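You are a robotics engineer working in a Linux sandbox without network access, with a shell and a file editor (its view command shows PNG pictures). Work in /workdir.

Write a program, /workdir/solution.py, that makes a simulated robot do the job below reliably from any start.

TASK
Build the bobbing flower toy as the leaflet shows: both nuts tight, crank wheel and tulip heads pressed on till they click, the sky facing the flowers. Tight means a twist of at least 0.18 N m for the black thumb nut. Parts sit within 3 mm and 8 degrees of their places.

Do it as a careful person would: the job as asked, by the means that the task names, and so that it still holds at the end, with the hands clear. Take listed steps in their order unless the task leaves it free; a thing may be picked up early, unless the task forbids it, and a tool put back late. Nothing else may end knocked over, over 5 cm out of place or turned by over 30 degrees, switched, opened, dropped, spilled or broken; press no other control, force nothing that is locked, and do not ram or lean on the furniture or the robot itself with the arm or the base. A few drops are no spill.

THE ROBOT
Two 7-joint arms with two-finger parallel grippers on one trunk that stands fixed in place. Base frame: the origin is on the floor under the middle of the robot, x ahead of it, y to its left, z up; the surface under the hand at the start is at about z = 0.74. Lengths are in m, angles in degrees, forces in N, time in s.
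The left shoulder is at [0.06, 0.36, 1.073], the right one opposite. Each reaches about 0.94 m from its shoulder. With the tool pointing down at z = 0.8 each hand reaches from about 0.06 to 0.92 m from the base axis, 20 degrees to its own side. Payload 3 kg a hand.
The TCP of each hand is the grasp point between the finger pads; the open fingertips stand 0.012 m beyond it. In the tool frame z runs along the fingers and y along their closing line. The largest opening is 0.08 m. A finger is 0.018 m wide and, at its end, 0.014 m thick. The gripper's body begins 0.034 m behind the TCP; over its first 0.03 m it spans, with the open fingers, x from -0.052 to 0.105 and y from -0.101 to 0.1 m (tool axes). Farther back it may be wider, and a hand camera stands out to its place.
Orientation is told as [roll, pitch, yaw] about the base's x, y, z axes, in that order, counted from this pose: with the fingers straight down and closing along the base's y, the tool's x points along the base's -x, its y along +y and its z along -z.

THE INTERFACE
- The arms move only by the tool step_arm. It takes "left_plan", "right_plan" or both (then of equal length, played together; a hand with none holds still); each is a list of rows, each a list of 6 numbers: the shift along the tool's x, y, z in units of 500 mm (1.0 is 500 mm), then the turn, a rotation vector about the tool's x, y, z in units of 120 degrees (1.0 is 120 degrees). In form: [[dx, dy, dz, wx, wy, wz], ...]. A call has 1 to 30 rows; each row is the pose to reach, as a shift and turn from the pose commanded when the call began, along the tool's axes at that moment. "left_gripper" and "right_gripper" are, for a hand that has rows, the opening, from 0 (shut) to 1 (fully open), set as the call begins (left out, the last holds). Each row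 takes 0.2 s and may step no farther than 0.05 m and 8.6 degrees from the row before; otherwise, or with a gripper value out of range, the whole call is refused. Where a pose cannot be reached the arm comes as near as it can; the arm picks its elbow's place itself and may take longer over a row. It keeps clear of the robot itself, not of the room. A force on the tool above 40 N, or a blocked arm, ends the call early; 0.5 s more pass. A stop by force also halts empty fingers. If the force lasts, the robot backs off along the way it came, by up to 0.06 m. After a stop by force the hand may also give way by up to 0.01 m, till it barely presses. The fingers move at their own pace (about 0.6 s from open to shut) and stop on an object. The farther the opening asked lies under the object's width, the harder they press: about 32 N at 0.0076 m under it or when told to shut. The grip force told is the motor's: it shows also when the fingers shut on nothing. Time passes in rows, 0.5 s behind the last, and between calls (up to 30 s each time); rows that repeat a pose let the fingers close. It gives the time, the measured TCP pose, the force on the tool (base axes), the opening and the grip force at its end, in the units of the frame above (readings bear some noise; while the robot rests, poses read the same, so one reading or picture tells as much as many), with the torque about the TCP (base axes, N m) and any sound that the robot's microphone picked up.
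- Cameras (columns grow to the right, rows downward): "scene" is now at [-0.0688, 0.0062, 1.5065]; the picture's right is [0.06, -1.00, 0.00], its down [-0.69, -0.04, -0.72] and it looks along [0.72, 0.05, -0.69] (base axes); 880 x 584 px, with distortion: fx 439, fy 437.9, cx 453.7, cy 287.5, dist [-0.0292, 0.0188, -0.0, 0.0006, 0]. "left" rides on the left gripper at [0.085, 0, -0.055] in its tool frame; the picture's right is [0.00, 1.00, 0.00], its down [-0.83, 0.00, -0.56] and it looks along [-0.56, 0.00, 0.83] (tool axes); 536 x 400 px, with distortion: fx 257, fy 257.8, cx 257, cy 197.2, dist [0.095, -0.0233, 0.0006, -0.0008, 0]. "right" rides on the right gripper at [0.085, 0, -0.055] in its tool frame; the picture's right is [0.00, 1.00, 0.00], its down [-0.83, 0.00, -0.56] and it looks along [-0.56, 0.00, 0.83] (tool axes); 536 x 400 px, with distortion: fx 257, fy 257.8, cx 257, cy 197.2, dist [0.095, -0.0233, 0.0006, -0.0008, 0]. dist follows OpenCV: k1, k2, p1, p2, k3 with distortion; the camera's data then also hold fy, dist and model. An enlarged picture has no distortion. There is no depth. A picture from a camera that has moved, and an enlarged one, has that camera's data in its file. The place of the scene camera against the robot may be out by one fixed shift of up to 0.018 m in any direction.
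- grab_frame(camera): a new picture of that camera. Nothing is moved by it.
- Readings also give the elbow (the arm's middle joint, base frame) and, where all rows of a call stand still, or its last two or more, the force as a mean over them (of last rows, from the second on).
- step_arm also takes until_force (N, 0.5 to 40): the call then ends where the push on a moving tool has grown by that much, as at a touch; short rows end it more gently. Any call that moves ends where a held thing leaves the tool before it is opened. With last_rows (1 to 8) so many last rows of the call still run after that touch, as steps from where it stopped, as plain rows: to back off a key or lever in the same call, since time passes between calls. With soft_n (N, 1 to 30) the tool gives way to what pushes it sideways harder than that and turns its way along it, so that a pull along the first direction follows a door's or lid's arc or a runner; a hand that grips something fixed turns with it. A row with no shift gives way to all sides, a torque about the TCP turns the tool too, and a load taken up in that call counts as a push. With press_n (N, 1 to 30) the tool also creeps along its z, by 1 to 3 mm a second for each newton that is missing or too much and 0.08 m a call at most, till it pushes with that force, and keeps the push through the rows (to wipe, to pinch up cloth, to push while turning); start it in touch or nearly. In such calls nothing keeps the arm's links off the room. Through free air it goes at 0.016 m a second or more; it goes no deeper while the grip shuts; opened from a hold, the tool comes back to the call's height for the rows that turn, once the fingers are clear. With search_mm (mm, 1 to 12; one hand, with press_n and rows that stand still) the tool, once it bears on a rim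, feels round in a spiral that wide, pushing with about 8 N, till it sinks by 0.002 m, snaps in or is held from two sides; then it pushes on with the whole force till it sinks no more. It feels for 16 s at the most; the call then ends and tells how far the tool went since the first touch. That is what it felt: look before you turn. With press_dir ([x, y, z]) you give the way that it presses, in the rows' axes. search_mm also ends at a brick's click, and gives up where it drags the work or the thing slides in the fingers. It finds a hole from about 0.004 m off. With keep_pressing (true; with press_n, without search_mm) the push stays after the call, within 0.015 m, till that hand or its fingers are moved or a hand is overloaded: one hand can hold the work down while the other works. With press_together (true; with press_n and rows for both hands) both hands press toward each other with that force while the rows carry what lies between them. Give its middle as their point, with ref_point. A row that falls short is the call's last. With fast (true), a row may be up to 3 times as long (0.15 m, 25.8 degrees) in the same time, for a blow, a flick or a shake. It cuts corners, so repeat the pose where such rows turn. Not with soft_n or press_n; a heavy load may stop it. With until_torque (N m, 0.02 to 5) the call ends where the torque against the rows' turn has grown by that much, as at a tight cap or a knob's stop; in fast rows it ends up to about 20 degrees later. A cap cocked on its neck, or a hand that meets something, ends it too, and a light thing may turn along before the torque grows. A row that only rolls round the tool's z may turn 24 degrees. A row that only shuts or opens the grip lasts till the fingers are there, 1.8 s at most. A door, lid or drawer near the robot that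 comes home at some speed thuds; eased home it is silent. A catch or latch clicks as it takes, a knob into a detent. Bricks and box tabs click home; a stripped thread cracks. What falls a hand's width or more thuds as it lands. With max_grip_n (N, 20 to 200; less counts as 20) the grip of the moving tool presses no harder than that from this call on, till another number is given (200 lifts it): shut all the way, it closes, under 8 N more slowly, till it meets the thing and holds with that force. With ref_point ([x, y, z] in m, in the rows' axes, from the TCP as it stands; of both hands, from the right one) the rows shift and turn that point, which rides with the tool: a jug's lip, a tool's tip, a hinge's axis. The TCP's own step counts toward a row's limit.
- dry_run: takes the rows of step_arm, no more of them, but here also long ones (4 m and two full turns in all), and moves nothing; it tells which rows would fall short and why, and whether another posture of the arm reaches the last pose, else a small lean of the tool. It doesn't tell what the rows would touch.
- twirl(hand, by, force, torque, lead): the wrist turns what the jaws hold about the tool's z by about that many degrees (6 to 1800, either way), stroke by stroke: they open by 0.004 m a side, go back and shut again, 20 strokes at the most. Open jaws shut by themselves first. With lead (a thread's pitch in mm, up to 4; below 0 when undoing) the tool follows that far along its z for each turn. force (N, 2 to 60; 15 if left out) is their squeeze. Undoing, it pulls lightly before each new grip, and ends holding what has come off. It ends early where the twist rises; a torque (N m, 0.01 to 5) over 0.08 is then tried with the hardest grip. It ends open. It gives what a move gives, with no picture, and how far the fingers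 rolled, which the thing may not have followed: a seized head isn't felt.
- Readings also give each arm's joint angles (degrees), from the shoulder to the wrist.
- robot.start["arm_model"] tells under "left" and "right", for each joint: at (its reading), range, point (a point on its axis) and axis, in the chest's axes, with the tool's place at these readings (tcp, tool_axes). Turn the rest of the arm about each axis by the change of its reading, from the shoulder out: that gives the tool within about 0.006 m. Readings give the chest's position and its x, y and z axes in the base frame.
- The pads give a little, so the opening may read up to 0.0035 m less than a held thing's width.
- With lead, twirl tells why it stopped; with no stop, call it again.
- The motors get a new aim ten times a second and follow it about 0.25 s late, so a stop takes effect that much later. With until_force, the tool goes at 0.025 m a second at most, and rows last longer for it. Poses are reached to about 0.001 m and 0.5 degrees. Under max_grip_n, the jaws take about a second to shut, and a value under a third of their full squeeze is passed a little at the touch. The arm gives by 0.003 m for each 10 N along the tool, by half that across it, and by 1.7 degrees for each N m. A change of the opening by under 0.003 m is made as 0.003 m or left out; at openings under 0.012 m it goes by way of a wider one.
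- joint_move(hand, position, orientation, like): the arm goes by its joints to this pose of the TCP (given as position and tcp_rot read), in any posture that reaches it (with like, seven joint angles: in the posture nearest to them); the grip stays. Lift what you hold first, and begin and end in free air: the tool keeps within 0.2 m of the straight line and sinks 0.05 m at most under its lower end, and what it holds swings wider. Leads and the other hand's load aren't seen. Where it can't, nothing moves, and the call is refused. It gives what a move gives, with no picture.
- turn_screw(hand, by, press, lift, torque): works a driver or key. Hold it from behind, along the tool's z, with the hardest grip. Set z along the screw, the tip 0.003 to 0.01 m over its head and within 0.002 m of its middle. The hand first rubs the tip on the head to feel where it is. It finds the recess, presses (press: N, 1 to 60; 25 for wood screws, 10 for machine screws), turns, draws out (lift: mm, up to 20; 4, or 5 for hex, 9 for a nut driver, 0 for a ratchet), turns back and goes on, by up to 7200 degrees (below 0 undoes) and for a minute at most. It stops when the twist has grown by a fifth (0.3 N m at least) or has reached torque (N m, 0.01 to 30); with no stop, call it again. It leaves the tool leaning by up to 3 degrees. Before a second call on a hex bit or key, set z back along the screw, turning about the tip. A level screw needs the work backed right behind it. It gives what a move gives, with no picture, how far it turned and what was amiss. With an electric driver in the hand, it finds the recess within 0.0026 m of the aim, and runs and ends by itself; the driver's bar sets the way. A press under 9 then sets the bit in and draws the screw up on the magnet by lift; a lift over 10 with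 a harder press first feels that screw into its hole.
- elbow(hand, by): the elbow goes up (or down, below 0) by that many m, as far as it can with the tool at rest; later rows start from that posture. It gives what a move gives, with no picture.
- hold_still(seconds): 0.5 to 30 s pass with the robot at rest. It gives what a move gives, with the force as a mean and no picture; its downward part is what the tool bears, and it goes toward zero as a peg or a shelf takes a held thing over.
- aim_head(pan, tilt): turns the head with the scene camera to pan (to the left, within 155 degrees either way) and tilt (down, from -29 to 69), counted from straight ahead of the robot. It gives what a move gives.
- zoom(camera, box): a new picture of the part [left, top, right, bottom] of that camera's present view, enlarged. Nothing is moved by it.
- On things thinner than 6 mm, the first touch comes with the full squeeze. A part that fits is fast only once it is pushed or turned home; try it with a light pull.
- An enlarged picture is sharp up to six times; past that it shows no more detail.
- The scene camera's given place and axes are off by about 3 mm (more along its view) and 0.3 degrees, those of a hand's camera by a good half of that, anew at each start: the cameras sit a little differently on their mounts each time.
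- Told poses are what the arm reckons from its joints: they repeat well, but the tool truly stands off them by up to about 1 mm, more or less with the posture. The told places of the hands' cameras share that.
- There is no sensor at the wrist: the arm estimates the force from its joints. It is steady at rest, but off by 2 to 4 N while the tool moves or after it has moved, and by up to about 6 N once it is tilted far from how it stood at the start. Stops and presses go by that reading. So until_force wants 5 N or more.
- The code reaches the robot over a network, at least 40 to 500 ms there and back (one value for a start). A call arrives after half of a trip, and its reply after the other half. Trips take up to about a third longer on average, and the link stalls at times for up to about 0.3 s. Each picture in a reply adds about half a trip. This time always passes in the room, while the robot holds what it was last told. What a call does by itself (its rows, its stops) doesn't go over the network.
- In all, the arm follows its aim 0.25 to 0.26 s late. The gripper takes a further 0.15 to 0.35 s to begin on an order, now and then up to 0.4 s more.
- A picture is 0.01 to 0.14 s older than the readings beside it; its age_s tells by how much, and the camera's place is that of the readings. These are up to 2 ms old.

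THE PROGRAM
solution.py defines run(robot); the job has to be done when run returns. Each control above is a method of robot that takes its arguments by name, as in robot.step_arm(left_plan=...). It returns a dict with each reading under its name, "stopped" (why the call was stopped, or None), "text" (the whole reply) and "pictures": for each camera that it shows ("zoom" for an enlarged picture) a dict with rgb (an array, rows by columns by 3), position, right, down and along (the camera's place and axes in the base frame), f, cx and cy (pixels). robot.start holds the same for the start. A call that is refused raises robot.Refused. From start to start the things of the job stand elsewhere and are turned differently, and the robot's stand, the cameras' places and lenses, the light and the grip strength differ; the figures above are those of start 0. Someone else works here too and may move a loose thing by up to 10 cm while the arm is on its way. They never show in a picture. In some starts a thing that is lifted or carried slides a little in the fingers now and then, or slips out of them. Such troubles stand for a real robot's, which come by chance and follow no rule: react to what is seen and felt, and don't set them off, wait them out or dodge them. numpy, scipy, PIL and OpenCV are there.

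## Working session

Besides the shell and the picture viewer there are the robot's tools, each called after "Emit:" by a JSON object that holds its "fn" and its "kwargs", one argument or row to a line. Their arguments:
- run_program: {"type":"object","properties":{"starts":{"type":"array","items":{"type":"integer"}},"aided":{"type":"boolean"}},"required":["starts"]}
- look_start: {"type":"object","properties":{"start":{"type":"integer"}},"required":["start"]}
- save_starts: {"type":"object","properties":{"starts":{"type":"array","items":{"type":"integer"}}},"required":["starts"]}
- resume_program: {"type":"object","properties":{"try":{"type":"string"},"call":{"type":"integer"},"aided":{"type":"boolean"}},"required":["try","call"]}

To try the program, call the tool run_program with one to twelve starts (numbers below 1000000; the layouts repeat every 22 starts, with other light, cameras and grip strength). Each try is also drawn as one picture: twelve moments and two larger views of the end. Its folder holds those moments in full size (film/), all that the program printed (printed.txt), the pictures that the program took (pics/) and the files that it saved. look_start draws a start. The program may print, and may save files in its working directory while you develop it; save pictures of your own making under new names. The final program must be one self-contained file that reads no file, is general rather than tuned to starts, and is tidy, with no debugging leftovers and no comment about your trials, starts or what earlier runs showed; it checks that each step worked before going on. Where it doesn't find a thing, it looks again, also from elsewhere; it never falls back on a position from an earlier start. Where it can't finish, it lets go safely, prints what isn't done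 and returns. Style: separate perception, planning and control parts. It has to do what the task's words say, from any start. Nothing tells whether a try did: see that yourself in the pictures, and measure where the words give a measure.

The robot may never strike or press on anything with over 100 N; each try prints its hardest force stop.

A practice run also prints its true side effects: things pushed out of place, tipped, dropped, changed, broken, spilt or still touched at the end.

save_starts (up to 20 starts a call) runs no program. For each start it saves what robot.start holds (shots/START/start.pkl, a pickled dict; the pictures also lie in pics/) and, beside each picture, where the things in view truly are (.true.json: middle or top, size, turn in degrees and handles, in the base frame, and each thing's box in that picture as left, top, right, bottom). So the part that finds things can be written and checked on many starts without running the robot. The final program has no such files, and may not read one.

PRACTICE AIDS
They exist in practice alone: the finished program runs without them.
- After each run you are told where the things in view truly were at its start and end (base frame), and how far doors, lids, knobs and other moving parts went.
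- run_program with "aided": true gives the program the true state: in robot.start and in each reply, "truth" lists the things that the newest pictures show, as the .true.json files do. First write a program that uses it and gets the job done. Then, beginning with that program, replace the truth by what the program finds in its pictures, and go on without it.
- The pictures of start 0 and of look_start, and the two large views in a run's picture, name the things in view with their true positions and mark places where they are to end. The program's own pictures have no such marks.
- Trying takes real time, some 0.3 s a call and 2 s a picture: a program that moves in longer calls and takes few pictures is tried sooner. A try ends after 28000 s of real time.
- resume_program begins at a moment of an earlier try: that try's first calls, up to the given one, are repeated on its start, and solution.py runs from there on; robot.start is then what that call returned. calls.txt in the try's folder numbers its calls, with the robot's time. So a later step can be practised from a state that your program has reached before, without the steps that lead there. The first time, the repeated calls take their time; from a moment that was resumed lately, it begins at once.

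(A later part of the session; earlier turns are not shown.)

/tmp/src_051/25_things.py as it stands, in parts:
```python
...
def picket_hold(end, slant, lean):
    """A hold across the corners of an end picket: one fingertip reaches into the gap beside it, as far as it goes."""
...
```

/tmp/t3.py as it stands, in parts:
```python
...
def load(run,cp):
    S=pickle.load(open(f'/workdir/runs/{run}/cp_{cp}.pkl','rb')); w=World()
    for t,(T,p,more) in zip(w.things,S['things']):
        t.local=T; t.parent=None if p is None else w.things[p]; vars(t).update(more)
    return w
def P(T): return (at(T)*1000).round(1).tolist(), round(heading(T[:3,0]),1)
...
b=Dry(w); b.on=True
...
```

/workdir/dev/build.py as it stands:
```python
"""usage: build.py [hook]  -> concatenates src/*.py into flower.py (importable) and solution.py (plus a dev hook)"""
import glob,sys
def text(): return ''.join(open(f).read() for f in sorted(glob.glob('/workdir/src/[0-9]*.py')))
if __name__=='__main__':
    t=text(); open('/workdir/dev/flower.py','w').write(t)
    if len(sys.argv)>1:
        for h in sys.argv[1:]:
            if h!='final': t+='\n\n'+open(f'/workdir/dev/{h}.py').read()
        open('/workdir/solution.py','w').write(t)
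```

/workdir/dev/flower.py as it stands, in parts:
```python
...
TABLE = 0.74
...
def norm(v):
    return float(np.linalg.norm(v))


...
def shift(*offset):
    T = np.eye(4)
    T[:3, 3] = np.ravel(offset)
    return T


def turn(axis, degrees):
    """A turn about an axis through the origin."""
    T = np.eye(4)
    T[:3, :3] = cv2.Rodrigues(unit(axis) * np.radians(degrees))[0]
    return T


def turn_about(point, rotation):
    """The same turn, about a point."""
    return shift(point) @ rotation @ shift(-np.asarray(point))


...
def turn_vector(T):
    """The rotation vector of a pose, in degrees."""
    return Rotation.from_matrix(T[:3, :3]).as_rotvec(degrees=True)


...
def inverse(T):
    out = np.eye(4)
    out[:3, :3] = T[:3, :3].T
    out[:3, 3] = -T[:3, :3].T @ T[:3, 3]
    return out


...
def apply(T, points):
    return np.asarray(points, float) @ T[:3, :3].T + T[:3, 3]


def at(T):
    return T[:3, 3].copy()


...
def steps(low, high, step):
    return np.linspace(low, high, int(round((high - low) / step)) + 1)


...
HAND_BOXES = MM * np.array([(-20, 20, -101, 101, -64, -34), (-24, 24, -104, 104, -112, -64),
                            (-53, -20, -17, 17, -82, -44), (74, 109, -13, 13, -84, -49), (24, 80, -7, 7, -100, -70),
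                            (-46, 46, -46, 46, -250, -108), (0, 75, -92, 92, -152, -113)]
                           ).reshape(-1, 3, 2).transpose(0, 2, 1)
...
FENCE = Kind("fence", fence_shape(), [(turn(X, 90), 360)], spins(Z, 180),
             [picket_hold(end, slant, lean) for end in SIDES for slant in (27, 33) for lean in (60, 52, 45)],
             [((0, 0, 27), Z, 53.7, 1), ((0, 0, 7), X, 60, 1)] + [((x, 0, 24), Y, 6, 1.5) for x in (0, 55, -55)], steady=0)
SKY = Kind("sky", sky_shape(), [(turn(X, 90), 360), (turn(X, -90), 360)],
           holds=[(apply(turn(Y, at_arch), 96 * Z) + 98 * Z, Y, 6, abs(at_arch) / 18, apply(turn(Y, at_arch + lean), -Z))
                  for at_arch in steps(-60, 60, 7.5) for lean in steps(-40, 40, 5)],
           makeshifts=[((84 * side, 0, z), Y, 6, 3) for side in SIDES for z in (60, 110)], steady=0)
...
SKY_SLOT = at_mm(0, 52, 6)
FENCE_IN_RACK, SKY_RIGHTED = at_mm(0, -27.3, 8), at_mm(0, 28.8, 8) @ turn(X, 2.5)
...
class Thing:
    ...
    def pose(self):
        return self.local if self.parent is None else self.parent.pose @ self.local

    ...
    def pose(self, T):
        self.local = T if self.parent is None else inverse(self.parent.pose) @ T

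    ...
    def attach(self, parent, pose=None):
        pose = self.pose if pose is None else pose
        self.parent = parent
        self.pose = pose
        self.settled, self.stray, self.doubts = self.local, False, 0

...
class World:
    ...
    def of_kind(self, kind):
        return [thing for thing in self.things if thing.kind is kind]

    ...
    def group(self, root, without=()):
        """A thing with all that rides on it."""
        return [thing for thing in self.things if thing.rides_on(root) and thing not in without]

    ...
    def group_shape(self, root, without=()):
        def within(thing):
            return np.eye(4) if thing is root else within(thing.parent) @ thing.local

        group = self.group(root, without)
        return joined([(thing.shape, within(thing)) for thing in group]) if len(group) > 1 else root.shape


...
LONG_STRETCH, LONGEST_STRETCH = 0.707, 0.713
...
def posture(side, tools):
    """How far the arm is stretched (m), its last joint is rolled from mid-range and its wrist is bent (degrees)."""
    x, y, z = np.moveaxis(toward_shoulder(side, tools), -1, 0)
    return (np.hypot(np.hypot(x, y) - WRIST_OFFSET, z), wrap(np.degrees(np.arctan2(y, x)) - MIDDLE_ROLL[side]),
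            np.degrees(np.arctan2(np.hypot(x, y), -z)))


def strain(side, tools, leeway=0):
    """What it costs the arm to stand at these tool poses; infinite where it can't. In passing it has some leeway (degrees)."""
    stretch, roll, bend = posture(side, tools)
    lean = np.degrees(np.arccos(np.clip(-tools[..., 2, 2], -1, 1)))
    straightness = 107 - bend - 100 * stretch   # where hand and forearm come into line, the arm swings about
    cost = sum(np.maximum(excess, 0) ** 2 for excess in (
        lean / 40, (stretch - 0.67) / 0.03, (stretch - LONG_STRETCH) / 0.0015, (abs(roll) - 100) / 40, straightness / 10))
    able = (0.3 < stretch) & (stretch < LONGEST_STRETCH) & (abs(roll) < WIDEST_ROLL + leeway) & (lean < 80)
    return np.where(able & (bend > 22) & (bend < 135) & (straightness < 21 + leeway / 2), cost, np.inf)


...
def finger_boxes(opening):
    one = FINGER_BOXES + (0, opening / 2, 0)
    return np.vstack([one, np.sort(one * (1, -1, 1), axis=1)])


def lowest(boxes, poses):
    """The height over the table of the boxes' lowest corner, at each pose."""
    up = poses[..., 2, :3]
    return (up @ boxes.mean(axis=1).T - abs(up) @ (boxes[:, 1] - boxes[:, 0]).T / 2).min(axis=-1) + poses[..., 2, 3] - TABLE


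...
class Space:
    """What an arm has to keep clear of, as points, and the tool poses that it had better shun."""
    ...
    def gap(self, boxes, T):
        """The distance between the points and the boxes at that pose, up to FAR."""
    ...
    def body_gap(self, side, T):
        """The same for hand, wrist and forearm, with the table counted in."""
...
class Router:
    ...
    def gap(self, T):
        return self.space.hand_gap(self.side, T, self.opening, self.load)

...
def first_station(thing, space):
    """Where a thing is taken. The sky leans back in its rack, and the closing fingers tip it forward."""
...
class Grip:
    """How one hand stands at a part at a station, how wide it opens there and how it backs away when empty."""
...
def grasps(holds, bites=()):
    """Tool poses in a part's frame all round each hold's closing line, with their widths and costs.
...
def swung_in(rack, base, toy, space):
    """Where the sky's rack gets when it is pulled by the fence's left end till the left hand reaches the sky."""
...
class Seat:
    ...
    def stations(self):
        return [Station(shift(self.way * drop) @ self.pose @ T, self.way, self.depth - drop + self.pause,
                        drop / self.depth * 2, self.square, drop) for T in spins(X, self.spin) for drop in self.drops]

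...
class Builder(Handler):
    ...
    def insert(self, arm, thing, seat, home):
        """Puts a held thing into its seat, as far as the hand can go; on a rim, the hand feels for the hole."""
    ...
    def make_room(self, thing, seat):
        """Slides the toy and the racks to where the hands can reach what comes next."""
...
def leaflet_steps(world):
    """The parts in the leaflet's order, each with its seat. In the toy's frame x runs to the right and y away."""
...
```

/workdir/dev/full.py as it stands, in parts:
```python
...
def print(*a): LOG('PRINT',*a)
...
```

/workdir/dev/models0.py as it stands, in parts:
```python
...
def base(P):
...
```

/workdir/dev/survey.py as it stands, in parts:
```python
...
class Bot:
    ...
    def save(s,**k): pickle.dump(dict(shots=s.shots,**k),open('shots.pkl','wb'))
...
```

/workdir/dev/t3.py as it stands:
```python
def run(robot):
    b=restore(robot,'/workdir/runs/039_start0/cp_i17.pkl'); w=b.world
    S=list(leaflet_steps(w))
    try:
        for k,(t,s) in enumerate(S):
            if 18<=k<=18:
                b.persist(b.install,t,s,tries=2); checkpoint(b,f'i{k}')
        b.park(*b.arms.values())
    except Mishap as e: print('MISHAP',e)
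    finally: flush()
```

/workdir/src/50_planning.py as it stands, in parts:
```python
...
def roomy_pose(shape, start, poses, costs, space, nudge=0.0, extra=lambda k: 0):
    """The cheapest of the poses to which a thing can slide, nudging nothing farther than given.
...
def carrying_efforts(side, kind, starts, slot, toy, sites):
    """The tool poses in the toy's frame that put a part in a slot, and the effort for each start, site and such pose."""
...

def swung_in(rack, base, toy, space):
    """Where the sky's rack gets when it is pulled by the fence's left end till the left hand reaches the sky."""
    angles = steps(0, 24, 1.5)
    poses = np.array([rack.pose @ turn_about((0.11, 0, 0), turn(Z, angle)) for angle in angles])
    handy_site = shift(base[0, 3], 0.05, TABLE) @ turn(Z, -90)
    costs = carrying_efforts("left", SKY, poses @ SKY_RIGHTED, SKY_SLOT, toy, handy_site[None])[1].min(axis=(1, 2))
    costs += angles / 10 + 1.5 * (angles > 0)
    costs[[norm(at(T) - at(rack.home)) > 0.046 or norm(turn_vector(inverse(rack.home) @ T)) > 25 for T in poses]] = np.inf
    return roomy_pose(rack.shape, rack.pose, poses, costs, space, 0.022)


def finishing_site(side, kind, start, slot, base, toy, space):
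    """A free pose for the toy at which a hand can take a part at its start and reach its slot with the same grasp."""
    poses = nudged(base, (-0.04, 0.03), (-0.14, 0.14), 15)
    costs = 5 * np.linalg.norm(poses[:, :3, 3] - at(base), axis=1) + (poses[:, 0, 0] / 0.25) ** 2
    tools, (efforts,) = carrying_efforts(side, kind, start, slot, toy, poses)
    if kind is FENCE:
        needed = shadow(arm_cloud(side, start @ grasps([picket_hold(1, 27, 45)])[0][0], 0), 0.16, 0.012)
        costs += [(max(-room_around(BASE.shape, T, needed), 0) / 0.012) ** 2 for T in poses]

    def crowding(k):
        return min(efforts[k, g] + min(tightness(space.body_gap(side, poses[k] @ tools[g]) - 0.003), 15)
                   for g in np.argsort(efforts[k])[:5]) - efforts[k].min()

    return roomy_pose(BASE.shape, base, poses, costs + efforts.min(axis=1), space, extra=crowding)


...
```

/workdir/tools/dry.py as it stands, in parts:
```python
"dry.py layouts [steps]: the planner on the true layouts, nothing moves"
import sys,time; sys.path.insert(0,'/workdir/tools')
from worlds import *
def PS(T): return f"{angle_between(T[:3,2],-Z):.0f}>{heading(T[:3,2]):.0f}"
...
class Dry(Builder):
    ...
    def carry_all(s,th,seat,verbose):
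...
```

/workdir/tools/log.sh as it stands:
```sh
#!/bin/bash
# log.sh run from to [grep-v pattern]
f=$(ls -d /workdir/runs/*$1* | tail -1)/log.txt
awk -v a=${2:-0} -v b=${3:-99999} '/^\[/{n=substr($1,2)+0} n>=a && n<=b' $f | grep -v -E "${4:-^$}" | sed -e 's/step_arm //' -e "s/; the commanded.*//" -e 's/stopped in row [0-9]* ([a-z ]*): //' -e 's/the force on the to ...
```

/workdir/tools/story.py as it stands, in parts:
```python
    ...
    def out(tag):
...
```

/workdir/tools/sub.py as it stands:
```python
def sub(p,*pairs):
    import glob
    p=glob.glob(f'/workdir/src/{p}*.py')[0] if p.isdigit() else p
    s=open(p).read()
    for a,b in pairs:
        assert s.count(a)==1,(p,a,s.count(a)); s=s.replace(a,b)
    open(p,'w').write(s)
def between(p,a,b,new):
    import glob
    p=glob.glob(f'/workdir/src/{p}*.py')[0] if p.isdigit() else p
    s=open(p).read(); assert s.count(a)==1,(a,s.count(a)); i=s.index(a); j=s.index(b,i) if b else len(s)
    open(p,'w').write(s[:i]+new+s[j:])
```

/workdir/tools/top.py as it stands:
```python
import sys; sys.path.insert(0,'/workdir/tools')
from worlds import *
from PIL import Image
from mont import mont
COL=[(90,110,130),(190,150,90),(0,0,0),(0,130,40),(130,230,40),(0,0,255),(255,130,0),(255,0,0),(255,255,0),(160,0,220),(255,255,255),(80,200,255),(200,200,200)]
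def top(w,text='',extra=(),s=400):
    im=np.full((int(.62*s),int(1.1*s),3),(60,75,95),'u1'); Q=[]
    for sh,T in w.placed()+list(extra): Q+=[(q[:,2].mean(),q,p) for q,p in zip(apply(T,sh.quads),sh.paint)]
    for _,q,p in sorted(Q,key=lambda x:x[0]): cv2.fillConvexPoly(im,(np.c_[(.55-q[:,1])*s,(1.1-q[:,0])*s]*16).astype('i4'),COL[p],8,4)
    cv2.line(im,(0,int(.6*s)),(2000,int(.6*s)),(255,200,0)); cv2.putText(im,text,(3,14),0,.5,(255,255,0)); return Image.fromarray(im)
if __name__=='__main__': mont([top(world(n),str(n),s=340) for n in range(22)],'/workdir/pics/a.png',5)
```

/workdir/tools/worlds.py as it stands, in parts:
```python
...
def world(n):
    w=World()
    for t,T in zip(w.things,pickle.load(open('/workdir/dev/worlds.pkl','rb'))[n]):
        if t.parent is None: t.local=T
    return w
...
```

```bash
cd /workdir && export OMP_NUM_THREADS=1 && cat > /tmp/t5.py <<'E'
exec(open('/tmp/t3.py').read().split("for cp in")[0])
def ways(w,b):
    S=list(leaflet_steps(w)); th,seat=S[17]
    space=b.space(without=[th]); st=first_station(th,space); opts=grasps(FENCE.holds); own=Space([apply(st.pose,FENCE.shape.cloud)])
    print('rack',P(w.racks[2].pose),'base',P(w.base.pose),'fence',P(th.pose))
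    for tw,twin in enumerate(FENCE.twins):
        for k,(g,wd,c) in enumerate(zip(*opts)):
            T=st.pose@twin@g
            s,r,be=posture('left',T)
            if T[2,2]<-0.3 and T[2,0]>0 and k%12<12 and s<.75:
                G=Grip('left',T,wd,st,space,own)
                pl=[(np.round(posture('left',seat.pose@t2@g),3).tolist(),round(float(strain('left',seat.pose@t2@g)),1)) for t2 in FENCE.twins]
                print(tw,k,PS(T),(at(twin@g)*1000).round(),f'{s:.3f} {r:.0f} {be:.0f} straight {107-be-100*s:.0f}',round(float(strain('left',T)),1),round(G.cost,1),round(space.body_gap('left',T),4),pl)
w=load('052_start321','i17'); homes=[r.home for r in w.racks]; b=Dry(w); b.on=True
for r,h in zip(w.racks,homes): r.home=h
ways(w,b)
S=list(leaflet_steps(w))
for k in (17,18):
    th,seat=S[k]; b.stuck=False; t=time.time()
    try: b.make_room(th,seat)
    except Mishap as e: print(e)
    m,T=b.carry_all(th,seat,True); b.out.append(th.kind.name+':'+m+f' {time.time()-t:.0f}s'); th.attach(seat.host,T)
print(' '.join(b.out),flush=True)
E
timeout 300 python /tmp/t5.py; W=400 python tools/story.py 052_start321 | tail -40
```

```text
rack ([882.3, 346.0, 740.1], -55.9) base ([708.1, 43.0, 740.0], -87.0) fence ([859.7, 330.7, 748.1], -55.9)
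0 0 60>7 [-65. -11.  40.] 0.589 -105 14 straight 34 inf inf 0.008 [([0.5, -119.071, 9.181], inf), ([0.879, 56.9, 138.008], inf)]
0 2 52>7 [-65. -11.  41.] 0.582 -118 24 straight 25 inf inf 0.0209 [([0.49, -127.835, 20.276], inf), ([0.852, 55.85, 131.488], inf)]
0 4 45>7 [-65. -10.  43.] 0.581 -122 33 straight 16 4.1 1.3 0.0277 [([0.486, -130.122, 29.882], inf), ([0.826, 55.217, 125.656], inf)]
0 6 60>1 [-66.  -9.  40.] 0.592 -138 13 straight 35 inf inf 0.0092 [([0.501, -166.389, 10.273], inf), ([0.881, 49.944, 138.594], inf)]
0 8 52>1 [-66.  -9.  41.] 0.584 -136 23 straight 25 inf inf 0.0206 [([0.491, -150.017, 20.725], inf), ([0.853, 49.495, 131.967], inf)]
0 10 45>1 [-66.  -9.  42.] 0.582 -136 32 straight 16 4.7 1.1 0.0272 [([0.488, -145.316, 30.123], inf), ([0.827, 49.225, 126.051], inf)]
0 12 60>61 [ 65. -11.  40.] 0.717 -39 74 straight -39 inf inf -0.0429 [([0.609, -36.753, 73.16], 2.2), ([0.732, 96.333, 119.369], inf)]
0 14 52>61 [ 65. -11.  41.] 0.715 -43 74 straight -38 inf inf -0.0257 [([0.607, -41.828, 72.36], 1.7), ([0.712, 95.026, 114.977], 16.4)]
0 16 45>61 [ 65. -10.  43.] 0.715 -47 74 straight -39 inf inf -0.0177 [([0.606, -46.355, 72.291], 1.3), ([0.694, 94.352, 110.975], 1.9)]
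0 18 60>67 [66. -9. 40.] 0.735 -36 80 straight -46 inf inf -0.0396 [([0.626, -34.272, 78.561], 2.2), ([0.714, 100.016, 115.653], inf)]
0 20 52>67 [66. -9. 41.] 0.731 -40 79 straight -45 inf inf -0.0264 [([0.622, -38.41, 77.343], 1.7), ([0.696, 99.108, 111.572], 2.4)]
0 22 45>67 [66. -9. 42.] 0.730 -43 78 straight -44 inf inf -0.016 [([0.62, -42.185, 76.773], 1.3), ([0.68, 98.748, 107.873], 1.4)]
sky 30>-52 0.0 0.683 30>-87 0.2 0.665 [-25.0, 0.0, 191.0]
<bas 30,-70,15R> fence:-----FAIL 25s <bas -15,10,-15R>  sky:Lv5[-25 0.683 0.665] 4s
== 052_start321
  end 550 left hand fell short of its goal x12; 585 lay_down; 586 left hand fell short of its goal; 588 lay_down; 589 left hand fell short of its goal; 591 lay_down; 592 left hand fell short of its goal
```

```bash
cd /workdir && export OMP_NUM_THREADS=1 && cat > /tmp/t6.py <<'E'
exec(open('/tmp/t3.py').read().split("for cp in")[0])
def ways(w,b):
    S=list(leaflet_steps(w)); th,seat=S[17]
    space=b.space(without=[th]); st=first_station(th,space); opts=grasps(FENCE.holds); own=Space([apply(st.pose,FENCE.shape.cloud)])
    print('rack',P(w.racks[2].pose),'base',P(w.base.pose),'fence',P(th.pose))
    for tw,twin in enumerate(FENCE.twins):
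        for k,(g,wd,c) in enumerate(zip(*opts)):
            T=st.pose@twin@g
            s,r,be=posture('left',T)
            if np.isfinite(strain('left',T)) and tw==0:
                G=Grip('left',T,wd,st,space,own)
                print(tw,k,PS(T),(at(twin@g)*1000).round(),f'{s:.3f} {r:.0f} {be:.0f} straight {107-be-100*s:.0f}',round(float(strain('left',T)),1),round(G.cost,1),round(space.body_gap('left',T),4))
                for s2 in seat.stations():
                  for t2 in FENCE.twins:
                    T2=s2.pose@t2@g; G2=Grip('left',T2,wd,s2,space,Space([apply(s2.pose,FENCE.shape.cloud)]))
                    print('     ',s2.short,PS(T2),np.round(posture('left',T2),3),round(float(strain('left',T2)),1),G2.cost,'body',round(space.body_gap('left',T2),4),'fing',round(space.gap(finger_boxes(wd+.007),T2),4),'low',lowest(HAND_BOXES,T2).round(4))
w=load('052_start321','i17'); homes=[r.home for r in w.racks]; b=Dry(w); b.on=True
for r,h in zip(w.racks,homes): r.home=h
S=list(leaflet_steps(w))
th,seat=S[17]; b.make_room(th,seat); print(b.out)
ways(w,b)
from top import top
top(w,s=900).save('/workdir/pics/a.png')
E
timeout 300 python /tmp/t6.py; W=260 bash tools/log.sh 052_start321 535 556 | head -50
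```

```text
['<bas 30,-70,15R>']
rack ([882.3, 346.0, 740.1], -55.9) base ([738.1, -27.0, 740.0], -72.0) fence ([859.7, 330.7, 748.1], -55.9)
0 4 45>7 [-65. -10.  43.] 0.581 -122 33 straight 16 4.1 1.3 0.0277
      0.0 45>-9 [  0.546 -89.355  39.58 ] 2.9 inf body 0.0016 fing 0.0038 low 0.0424
      0.0 45>171 [  0.9    72.683 122.915] inf inf body -0.0237 fing 0.0 low 0.0423
      0.005 45>-9 [  0.544 -89.733  39.98 ] 2.8 inf body 0.0 fing 0.0069 low 0.0474
      0.005 45>171 [  0.9    72.799 123.19 ] inf inf body -0.02 fing 0.0 low 0.0473
0 5 45>7 [-65. -10.  43.] 0.581 58 33 straight 16 3.8 inf 0.0
      0.0 45>-9 [ 0.546 90.645 39.58 ] 2.9 inf body 0.0016 fing 0.0038 low 0.0064
      0.0 45>171 [   0.9   -107.317  122.915] inf inf body -0.0237 fing 0.0 low 0.0062
      0.005 45>-9 [ 0.544 90.267 39.98 ] 2.8 inf body 0.0 fing 0.0069 low 0.0114
      0.005 45>171 [   0.9   -107.201  123.19 ] inf inf body -0.02 fing 0.0 low 0.0112
0 10 45>1 [-66.  -9.  42.] 0.582 -136 32 straight 16 4.7 1.1 0.0272
      0.0 45>-15 [  0.546 -99.795  35.949] 4.0 inf body 0.0 fing 0.0013 low 0.0416
      0.0 45>165 [  0.906  66.945 124.411] inf inf body -0.014 fing 0.0 low 0.0416
      0.005 45>-15 [   0.544 -100.128   36.377] 3.9 inf body 0.0 fing 0.0044 low 0.0466
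      0.005 45>165 [  0.905  67.039 124.691] inf inf body -0.0106 fing 0.0 low 0.0466
0 11 45>1 [-66.  -9.  42.] 0.582 44 32 straight 16 3.9 inf 0.0
      0.0 45>-15 [ 0.546 80.205 35.949] 4.0 inf body 0.0 fing 0.0013 low 0.0056
      0.0 45>165 [   0.906 -113.055  124.411] inf inf body -0.014 fing 0.0 low 0.0055
      0.005 45>-15 [ 0.544 79.872 36.377] 3.9 inf body 0.0 fing 0.0044 low 0.0106
      0.005 45>165 [   0.905 -112.961  124.691] inf inf body -0.0106 fing 0.0 low 0.0105
[535] right 22 {} [ 768.8 -140.8 837.9] yaw 105 lean 16>107 F [-5.1 3. 1.9] o 55.8 (J, [8, 52, 8, 75, 11, 55, -98]) 
[535] withdraw right
[536] right 1 {right_gripper: 0.971} [ 769.7 -141.6 837.3] yaw 105 lean 16>106 F [-1.6 0.6 -0.8] o 77.9 
[537] right 10 {} [ 772.9 -155.3 890.8] yaw 105 lean 16>106 F [-1.8 -0.1 -1.9] o 77.9 
[538] fit [538] grp s0.68 n87 d[-0.3 -0.1 -0. 0. 0.2 -0.1] {}
[538] fit [538] grp s0.67 n85 d[-0.2 -0.1 -0. 0. 0.2 -0.1] {}
[538] fit [538] grp s0.68 n85 d[-10.1 -5.1 -0. 0. 0.2 6.6] {}
[538] fit [538] grp s0.68 n88 d[ 9.6 -5.1 -0. 0. 0.2 -3.4] {}
[538] install fence
[538] misfit fence out 2.4 beside 431.5 askew 18.9
[538] plan fence
[538] -> plan 
 pick left [814.3 378.9 789.5] yaw -173 lean 52>7 open 35 back [-43. -5. 34.] cost 1.4 in-part [-65. -11. 41.]
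 place left [670.3 -8.8 787.6] yaw 168 lean 52>-12 open 20 back [-42. 9. 34.] cost 2.2 in-part [-65. -11. 41.] 1.4s
[538] take fence
[539] right 23 {right_gripper: 1.0} [ 439.6 -508.6 999.8] yaw 34 lean 1>95 F [-0.5 -0.2 -0.9] o 77.9 (J, [-11, -19, -11, 150, -3, 50, -53]) 
[540] right 7 {} [ 399.8 -549.4 1000.2] yaw 25 lean 0>-110 F [-1.3 0.1 -1.1] o 77.9 
[541] left 24 {left_gripper: 0.443} [688.9 413.1 999.7] yaw -140 lean 40>7 F [-0.4 0. -0.7] o 35.8 (J, [0, 11, -8, 133, -21, -5, -126]) 
[542] left 16 {} [771.7 373.7 823.1] yaw -173 lean 52>7 F [ 0.5 0.2 -2.9] o 35.8 (J, [24, 54, -30, 112, -11, -33, -144]) 
[543] fit [543] grp s0.84 n136 d[-0.2 -2.8 -0.4 0.1 0.1 -0.2] {}
[543] fit [543] fence s0.90 n125 d[-0.4 0.1 0.1 -0.1 0.1 0.1] {}
[544] left 1 {} [779.3 372.3 816.3] yaw -173 lean 52>7 F [-0.3 -1.5 -2.1] o 35.8 
[545] left 7 {until_force: 8} [813.2 376.4 789.1] yaw -173 lean 52>7 F [ 2.2 -1.3 -2.4] o 35.8 
[546] fit [546] grp s0.93 n102 d[-0.2 0.3 -0.6 0. 0.1 0.1] {}
[546] fit [546] fence s0.91 n54 d[-0. 0.1 0. -0. -0.4 -0.1] {}
[547] left 1 {left_gripper: 0.0} [813.2 376.4 789.1] yaw -173 lean 52>7 F [ 2.2 -1.2 -2.4] o 12.0 
[548] left 6 {} [813.2 376.7 824.1] yaw -173 lean 52>7 F [-1. 1. -2.7] o 12.0 
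[548] carry
[549] left 30 {} [758.5 376.8 831.8] yaw -173 lean 52>7 F [ 1.1 -2.4 -2.7] o 12.0 (J, [14, 48, -16, 116, 1, -33, -166]) 
[549] TEXT left hand out of reach, approached as far as the arm can: row 3 (row 3: joint 6 at its end (1 is at the shoulder); short by 0.028 m and 0.0 degrees)
[550] left 14 {} [753. 356.2 833.4] yaw -174 lean 51>6 F [ 0.8 -1.1 -2.8] o 12.0 
[550] TEXT left hand out of reach, approached as far as the arm can: row 1 (row 1: joint 6 at its end (1 is at the shoulder); short by 0.006 m and 0.0 degrees)
[550] !! carry the left hand fell short of its goal
[550] !! install the left hand fell short of its goal
[550] PRINT Trouble: the left hand fell short of its goal.
[550] recover
[551] elbow left 0 {by: 0.15} [753.1 355.8 833.4] yaw -174 lean 51>6 F [ 1.2 -1.8 -2.4] o 12.0 (J, [20, 48, -21, 117, -2, -33, -160]) 
[551] TEXT left hand out of reach, approached as far as the arm can: row 1
[551] survey
[552] fit [552] grp s0.89 n119 d[ 0.4 1.7 -0.3 0.1 0. -0. ] {}
[552] fit [552] leaflet s0.88 n58 d[ 1.1 -0.4 0.2 0. 0. 0. ] {}
[552] fit [552] grp s0.99 n102 d[ 0.3 1.7 -0. -0. -0. -0.1] {}
[552] fit [552] grp s0.49 n104 d[ 0. 2.6 -0. 0. 0. 0.4] {}
[552] fit [552] grp s0.49 n104 d[-2.5 0.1 -0. 0. 0. 3.3] {}
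[552] fit [552] grp s0.49 n104 d[ 7.4 0.1 0. 0. 0. -8.3] {}
[552] fit [552] grp s0.49 n104 d[-12.3 5.1 -0. 0. -0. 14.9] {}
[552] fit [552] grp s0.59 n82 d[ 1.3 2.3 0.1 0.1 0. -0.1] {}
[552] fit [552] grp s0.57 n81 d[ 1.4 -2.6 0.1 0.1 0. 3.5] {}
[552] fit [552] grp s0.59 n82 d[ 1.3 7.2 0.1 0.1 0. -7.4] {}
[552] fit [552] grp s0.96 n142 d[-0.2 2.1 -0. 0. 0. -0. ] {}
```

View /workdir/pics/a.png

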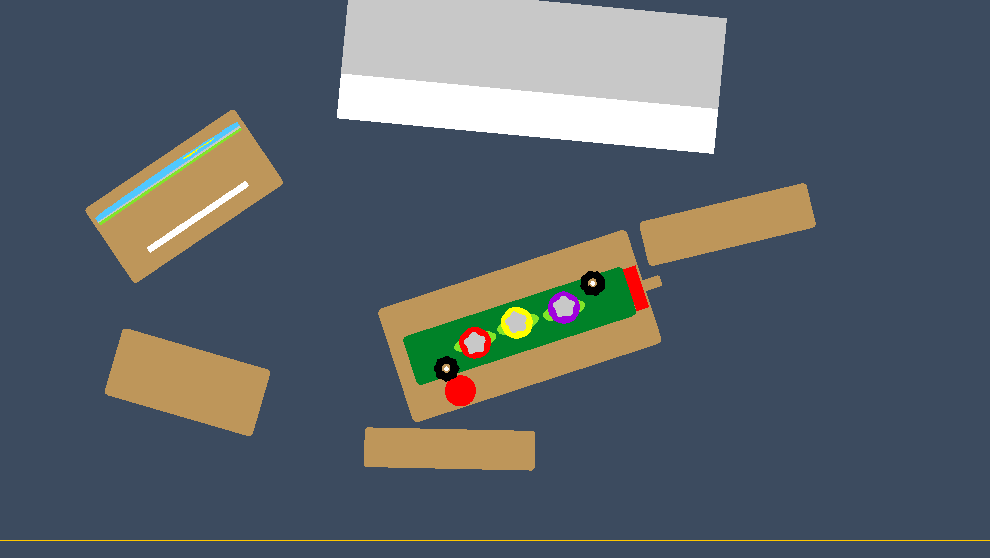

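```bash
cd /workdir && export OMP_NUM_THREADS=1 && python - <<'E'
import sys; sys.path.insert(0,'/workdir/tools')
from sub import *
sub('25',("for lean in (60, 52, 45)]","for lean in (60, 52, 48, 45)]"))
sub('50',("""        lean / 40, (stretch - 0.67) / 0.03, (stretch - LONG_STRETCH) / 0.0015, (abs(roll) - 100) / 40, straightness / 10))""",
"""        lean / 40, (stretch - 0.67) / 0.03, (stretch - LONG_STRETCH) / 0.0015, (abs(roll) - 100) / 40, straightness / 10,
        (straightness - 20) / 3))"""),("(straightness < 21 + leeway / 2)","(straightness < 26)"))
E
python dev/build.py && timeout 300 python /tmp/t5.py | tail -4; timeout 300 python /tmp/t6.py | grep -v ">1[67]"; timeout 200 python tools/dry.py 13 "[16,17,18]"
```

```text
0 30 45>67 [66. -9. 42.] 0.730 -43 78 straight -44 inf inf -0.016 [([0.62, -42.185, 76.773], 1.3), ([0.68, 98.748, 107.873], 1.4)]
fence 52>7 1.4 0.582 52>-12 2.2 0.543 [-65.0, -11.0, 41.0]
sky 30>-52 0.0 0.683 30>-90 0.2 0.672 [-25.0, 0.0, 191.0]
<bas 30,-70,12R>  fence:L(4) 10s <bas -15,10,-15R>  sky:Lv5[-25 0.683 0.672] 4s
['<bas 30,-70,12R>']
rack ([882.3, 346.0, 740.1], -55.9) base ([738.1, -27.0, 740.0], -75.0) fence ([859.7, 330.7, 748.1], -55.9)
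0 2 52>7 [-65. -11.  41.] 0.582 -118 24 straight 25 10.4 1.4 0.0209
      0.0 52>-12 [  0.543 -84.142  31.111] 6.6 2.239456002107251 body 0.0062 fing 0.002 low 0.0329
      0.005 52>-12 [  0.541 -84.718  31.478] 6.5 1.9827635227185187 body 0.0044 fing 0.0053 low 0.0379
0 3 52>7 [-65. -11.  41.] 0.582 62 24 straight 25 10.2 inf -0.0062
      0.0 52>-12 [ 0.543 95.858 31.111] 6.6 inf body -0.0081 fing 0.002 low -0.0081
      0.005 52>-12 [ 0.541 95.282 31.478] 6.5 inf body -0.0031 fing 0.0053 low -0.0031
0 4 48>7 [-65. -11.  42.] 0.581 -121 29 straight 20 5.6 1.4 0.0246
      0.0 48>-12 [  0.543 -90.709  34.669] 4.7 inf body 0.0035 fing 0.0032 low 0.0383
      0.005 48>-12 [  0.542 -91.149  35.068] 4.6 inf body 0.0014 fing 0.0063 low 0.0433
0 5 48>7 [-65. -11.  42.] 0.581 59 29 straight 20 5.3 inf 0.0
      0.0 48>-12 [ 0.543 89.291 34.669] 4.7 inf body 0.0001 fing 0.0032 low 0.0001
      0.005 48>-12 [ 0.542 88.851 35.068] 4.6 inf body 0.0014 fing 0.0063 low 0.0051
0 6 45>7 [-65. -10.  43.] 0.581 -122 33 straight 16 4.1 1.3 0.0277
      0.0 45>-12 [  0.544 -94.722  37.557] 3.5 inf body 0.0016 fing 0.0038 low 0.0424
      0.005 45>-12 [  0.542 -95.081  37.973] 3.4 inf body 0.0 fing 0.0069 low 0.0474
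0 7 45>7 [-65. -10.  43.] 0.581 58 33 straight 16 3.8 inf 0.0
      0.0 45>-12 [ 0.544 85.278 37.557] 3.5 inf body 0.0016 fing 0.0038 low 0.0064
      0.005 45>-12 [ 0.542 84.919 37.973] 3.4 inf body 0.0 fing 0.0069 low 0.0114
0 10 52>1 [-66.  -9.  41.] 0.584 -136 23 straight 25 12.1 1.1 0.0206
      0.0 52>-18 [  0.545 -96.673  26.628] 12.2 inf body 0.0 fing 0.0 low 0.0323
      0.005 52>-18 [  0.543 -97.207  27.04 ] 11.8 inf body 0.0 fing 0.0027 low 0.0373
0 11 52>1 [-66.  -9.  41.] 0.584 44 23 straight 25 11.3 inf -0.0067
      0.0 52>-18 [ 0.545 83.327 26.628] 12.2 inf body -0.0087 fing 0.0 low -0.0087
      0.005 52>-18 [ 0.543 82.793 27.04 ] 11.8 inf body -0.0037 fing 0.0027 low -0.0037
0 12 48>1 [-66.  -9.  41.] 0.583 -136 29 straight 20 6.4 1.1 0.0242
      0.0 48>-18 [   0.544 -102.654   30.966] 6.4 inf body 0.0 fing 0.0006 low 0.0377
      0.005 48>-18 [   0.542 -103.029   31.401] 6.2 inf body 0.0 fing 0.0036 low 0.0427
0 13 48>1 [-66.  -9.  41.] 0.583 44 29 straight 20 5.5 inf 0.0
      0.0 48>-18 [ 0.544 77.346 30.966] 6.4 inf body -0.0006 fing 0.0006 low -0.0006
      0.005 48>-18 [ 0.542 76.971 31.401] 6.2 inf body 0.0 fing 0.0036 low 0.0044
0 14 45>1 [-66.  -9.  42.] 0.582 -136 32 straight 16 4.7 1.1 0.0272
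      0.0 45>-18 [   0.544 -106.073   34.353] 4.6 inf body 0.0 fing 0.0013 low 0.0416
      0.005 45>-18 [   0.543 -106.365   34.796] 4.5 inf body 0.0 fing 0.0044 low 0.0466
0 15 45>1 [-66.  -9.  42.] 0.582 44 32 straight 16 3.9 inf 0.0
      0.0 45>-18 [ 0.544 73.927 34.353] 4.6 inf body 0.0 fing 0.0013 low 0.0056
      0.005 45>-18 [ 0.543 73.635 34.796] 4.5 inf body 0.0 fing 0.0044 low 0.0106
toadstool 45>-17 0.5 0.623 45>18 1.1 0.603 [0.0, 0.0, 34.0]
sky 25>-51 0.0 0.689 25>-90 1.3 0.689 [-25.0, 0.0, 191.0]
13: <bas -2,-13,-6> <bas -60,30,6> <bas 5,-20,3R> toa:R <bas 25,-130,-12R> fen:-----FAIL[37s] <bas -30,10,9R> sky:L[-25 0.689 0.689]
```

```bash
cd /workdir && export OMP_NUM_THREADS=1 && grep -n "RACKS" -A8 src/25_things.py | head -40; cat > /tmp/t7.py <<'E'
exec(open('/tmp/t3.py').read().split("for cp in")[0])
for n in range(22):
    w=world(n); r=w.racks[2]; r.home=r.pose; f=w.of_kind(FENCE)[0]; b=Dry(w)
    S=list(leaflet_steps(w)); w.base.pose=shift(.72,.04,TABLE)@turn(Z,-90)
    for th,seat in S[:17]: th.attach(seat.host,seat.pose)
    toy=w.group_shape(w.base).cloud
    T=swung_in(r,w.base.pose,toy,b.space(without=w.group(r)))
    g=grasps([picket_hold(1,27,45)])[0][0]
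    d=inverse(r.pose)@T
    print(n,P(r.pose),'swing',round(turn_vector(d)[2],1),(at(d)*1000).round(),'right end',posture('left',r.pose@f.local@g)[0].round(3),posture('left',T@f.local@g)[0].round(3))
E
timeout 300 python /tmp/t7.py
```

```text
110:RACKS = [
111-    (Kind("cradle", cradle_shape(), [(STANDING, 360)]), [(CAMSHAFT, at_mm(0, 0, 32.8))]),
112-    (Kind("wall rack", block_shape(170, 76, 22), [(STANDING, 360)]),
113-     [(WALL, at_mm(-59, 0, 8)), (WALL, at_mm(-1, 0, 8)), (CRANK, at_mm(43.3, 0, 32))]),
114-    (Kind("sky rack", block_shape(200, 99.5, 22), [(STANDING, 360)]),
115-     [(FENCE, FENCE_IN_RACK), (SKY, at_mm(0, 28, 8) @ turn(X, -3.8))]),
116-    (Kind("stem rack", block_shape(190, 49.6, 34), [(STANDING, 360)]),
117-     [(TOADSTOOL, at_mm(-69, 0, 20)), (STEMS[1], at_mm(-23, 0, 8)), (STEMS[2], at_mm(23, 0, 8)),
118-      (STEMS[0], at_mm(69, 0, 8))]),
0 ([832.3, 367.3, 740.0], -97.0) swing 10.5 [  2. -20.   0.] right end 0.56 0.559
1 ([834.4, 346.6, 740.0], -106.0) swing 15.0 [  4. -28.   0.] right end 0.552 0.547
2 ([884.8, 316.7, 740.0], -78.0) swing 12.0 [  2. -23.   0.] right end 0.658 0.674
3 ([852.8, 330.3, 740.0], -102.0) swing 19.5 [  6. -37.   0.] right end 0.576 0.578
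4 ([878.9, 358.6, 740.0], -71.0) swing 7.5 [  1. -14.   0.] right end 0.662 0.673
5 ([845.0, 333.8, 740.0], -88.0) swing 10.5 [  2. -20.   0.] right end 0.593 0.599
6 ([851.7, 369.2, 740.0], -72.0) swing 0.0 [0. 0. 0.] right end 0.631 0.631
7 ([852.5, 361.2, 740.0], -107.0) swing 21.0 [  7. -39.   0.] right end 0.567 0.561
8 ([879.0, 311.8, 740.0], -93.0) swing 18.0 [  5. -34.   0.] right end 0.619 0.63
9 ([857.6, 320.9, 740.0], -57.0) swing 0.0 [0. 0. 0.] right end 0.695 0.695
10 ([923.0, 254.0, 740.0], -90.0) swing 24.0 [ 10. -45.   0.] right end 0.679 0.709
11 ([878.3, 365.5, 740.0], -58.0) swing 0.0 [0. 0. 0.] right end 0.7 0.7
12 ([872.2, 379.9, 740.0], -75.0) swing 9.0 [  1. -17.   0.] right end 0.641 0.652
13 ([882.0, 343.4, 740.0], -56.0) swing 0.0 [0. 0. 0.] right end 0.715 0.715
14 ([837.5, 388.1, 740.0], -100.0) swing 15.0 [  4. -28.   0.] right end 0.559 0.556
15 ([839.0, 383.5, 740.0], -76.0) swing 0.0 [0. 0. 0.] right end 0.606 0.606
16 ([868.7, 364.5, 740.0], -60.0) swing 0.0 [0. 0. 0.] right end 0.684 0.684
17 ([841.0, 369.2, 740.0], -114.0) swing 21.0 [  7. -39.   0.] right end 0.549 0.536
18 ([849.9, 369.1, 740.0], -77.0) swing 7.5 [  1. -14.   0.] right end 0.616 0.624
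19 ([874.5, 331.3, 740.0], -116.0) swing 24.0 [ 10. -45.   0.] right end 0.582 0.569
20 ([890.6, 351.7, 740.0], -101.0) swing 24.0 [ 10. -45.   0.] right end 0.611 0.615
21 ([868.7, 347.6, 740.0], -126.0) swing 24.0 [ 10. -45.   0.] right end 0.568 0.548
```

```bash
cd /workdir && export OMP_NUM_THREADS=1 && python - <<'E'
import sys; sys.path.insert(0,'/workdir/tools')
from sub import *
sub('25',("for lean in (60, 52, 48, 45)]","for lean in (60, 52, 45)]"))
between('50','def swung_in(','def finishing_site(','''def picket_grasp():
    """The handiest grasp of the fence: by its right end, with the hand well clear of the flowers."""
    return grasps([picket_hold(1, 27, 45)])[0][0]


def swung_in(rack, base, toy, space):
    """Where the sky's rack gets when it is pulled by the fence's left end till the left hand reaches fence and sky.

    Pulled across, the rack swings about its far end; pulled along, it goes straight."""
    motions = [turn_about((0.11, 0, 0), turn(Z, angle)) for angle in steps(0, 24, 1.5)]
    poses = rack.pose @ np.array(motions + [shift(-length, 0, 0) for length in (0.02, 0.03, 0.04)])
    handy_site, moves = shift(base[0, 3], 0.05, TABLE) @ turn(Z, -90), np.linalg.norm(poses[:, :3, 3] - at(rack.pose), axis=1)
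    costs = carrying_efforts("left", SKY, poses @ SKY_RIGHTED, SKY_SLOT, toy, handy_site[None])[1].min(axis=(1, 2))
    costs += np.clip((posture("left", poses @ FENCE_IN_RACK @ picket_grasp())[0] - 0.695) / 0.008, 0, None) ** 2
    costs += moves / 0.019 + 1.5 * (moves > 0.001)
    costs[[norm(at(T) - at(rack.home)) > 0.046 or norm(turn_vector(inverse(rack.home) @ T)) > 25 for T in poses]] = np.inf
    return roomy_pose(rack.shape, rack.pose, poses, costs, space, 0.022)


''')
sub('50',("start @ grasps([picket_hold(1, 27, 45)])[0][0], 0)","start @ picket_grasp(), 0)"))
E
python dev/build.py && grep -n "def finishing_site" src/50_planning.py && timeout 300 python /tmp/t7.py; (timeout 200 python tools/dry.py "[10,11]" "[16,17,18]" > /tmp/d1.txt &); timeout 200 python tools/dry.py 13 "[16,17,18]";  timeout 300 python /tmp/t5.py | tail -3; cat /tmp/d1.txt
```

```text
733:def finishing_site(side, kind, start, slot, base, toy, space):
0 ([832.3, 367.3, 740.0], -97.0) swing 10.5 [  2. -20.   0.] right end 0.56 0.559
1 ([834.4, 346.6, 740.0], -106.0) swing 15.0 [  4. -28.   0.] right end 0.552 0.547
2 ([884.8, 316.7, 740.0], -78.0) swing 12.0 [  2. -23.   0.] right end 0.658 0.674
3 ([852.8, 330.3, 740.0], -102.0) swing 19.5 [  6. -37.   0.] right end 0.576 0.578
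4 ([878.9, 358.6, 740.0], -71.0) swing 7.5 [  1. -14.   0.] right end 0.662 0.673
5 ([845.0, 333.8, 740.0], -88.0) swing 10.5 [  2. -20.   0.] right end 0.593 0.599
6 ([851.7, 369.2, 740.0], -72.0) swing 0.0 [0. 0. 0.] right end 0.631 0.631
7 ([852.5, 361.2, 740.0], -107.0) swing 21.0 [  7. -39.   0.] right end 0.567 0.561
8 ([879.0, 311.8, 740.0], -93.0) swing 18.0 [  5. -34.   0.] right end 0.619 0.63
9 ([857.6, 320.9, 740.0], -57.0) swing 0.0 [0. 0. 0.] right end 0.695 0.695
10 ([923.0, 254.0, 740.0], -90.0) swing 21.0 [  7. -39.   0.] right end 0.679 0.703
11 ([878.3, 365.5, 740.0], -58.0) swing 0.0 [0. 0. 0.] right end 0.7 0.7
12 ([872.2, 379.9, 740.0], -75.0) swing 9.0 [  1. -17.   0.] right end 0.641 0.652
13 ([882.0, 343.4, 740.0], -56.0) swing 0.0 [-20.   0.   0.] right end 0.715 0.7
14 ([837.5, 388.1, 740.0], -100.0) swing 15.0 [  4. -28.   0.] right end 0.559 0.556
15 ([839.0, 383.5, 740.0], -76.0) swing 0.0 [0. 0. 0.] right end 0.606 0.606
16 ([868.7, 364.5, 740.0], -60.0) swing 0.0 [0. 0. 0.] right end 0.684 0.684
17 ([841.0, 369.2, 740.0], -114.0) swing 21.0 [  7. -39.   0.] right end 0.549 0.536
18 ([849.9, 369.1, 740.0], -77.0) swing 7.5 [  1. -14.   0.] right end 0.616 0.624
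19 ([874.5, 331.3, 740.0], -116.0) swing 24.0 [ 10. -45.   0.] right end 0.582 0.569
20 ([890.6, 351.7, 740.0], -101.0) swing 24.0 [ 10. -45.   0.] right end 0.611 0.615
21 ([868.7, 347.6, 740.0], -126.0) swing 24.0 [ 10. -45.   0.] right end 0.568 0.548
toadstool 45>-17 0.5 0.623 45>18 1.1 0.603 [0.0, 0.0, 34.0]
fence 45>61 1.3 0.693 45>27 1.3 0.65 [65.0, -10.0, 43.0]
sky 25>-51 0.0 0.675 25>-90 1.3 0.674 [-25.0, 0.0, 191.0]
13: <bas -2,-13,-6> <bas -60,30,6> <bas 5,-20,3R> toa:R <sky -17,25,0L> <bas 0,-70,-3R> fen:L(3) sky:L[-25 0.675 0.674]
fence 45>61 1.3 0.7 45>27 1.3 0.644 [65.0, -10.0, 43.0]
sky 18>-48 0.0 0.686 18>-90 0.8 0.672 [-37.0, 0.0, 187.0]
<sky -11,17,0L> <bas 0,-70,-3R>  fence:L(3) 5s  sky:L[-37 0.686 0.672] 3s
10: <bas -6,-24,-5> <bas -50,30,3> <bas 0,-10,6R> toa:Rv5 <sky -39,-7,21L> <bas -10,-140,-12R> fen:L(3) <bas 5,40,6R> sky:L[-76 0.686 0.677]
```

```bash
cd /workdir && cat /tmp/d1.txt | tail -1; python dev/build.py dbg full && cp -r src /tmp/src_053
```

```text
10: <bas -6,-24,-5> <bas -50,30,3> <bas 0,-10,6R> toa:Rv5 <sky -39,-7,21L> <bas -10,-140,-12R> fen:L(3) <bas 5,40,6R> sky:L[-76 0.686 0.677]
```

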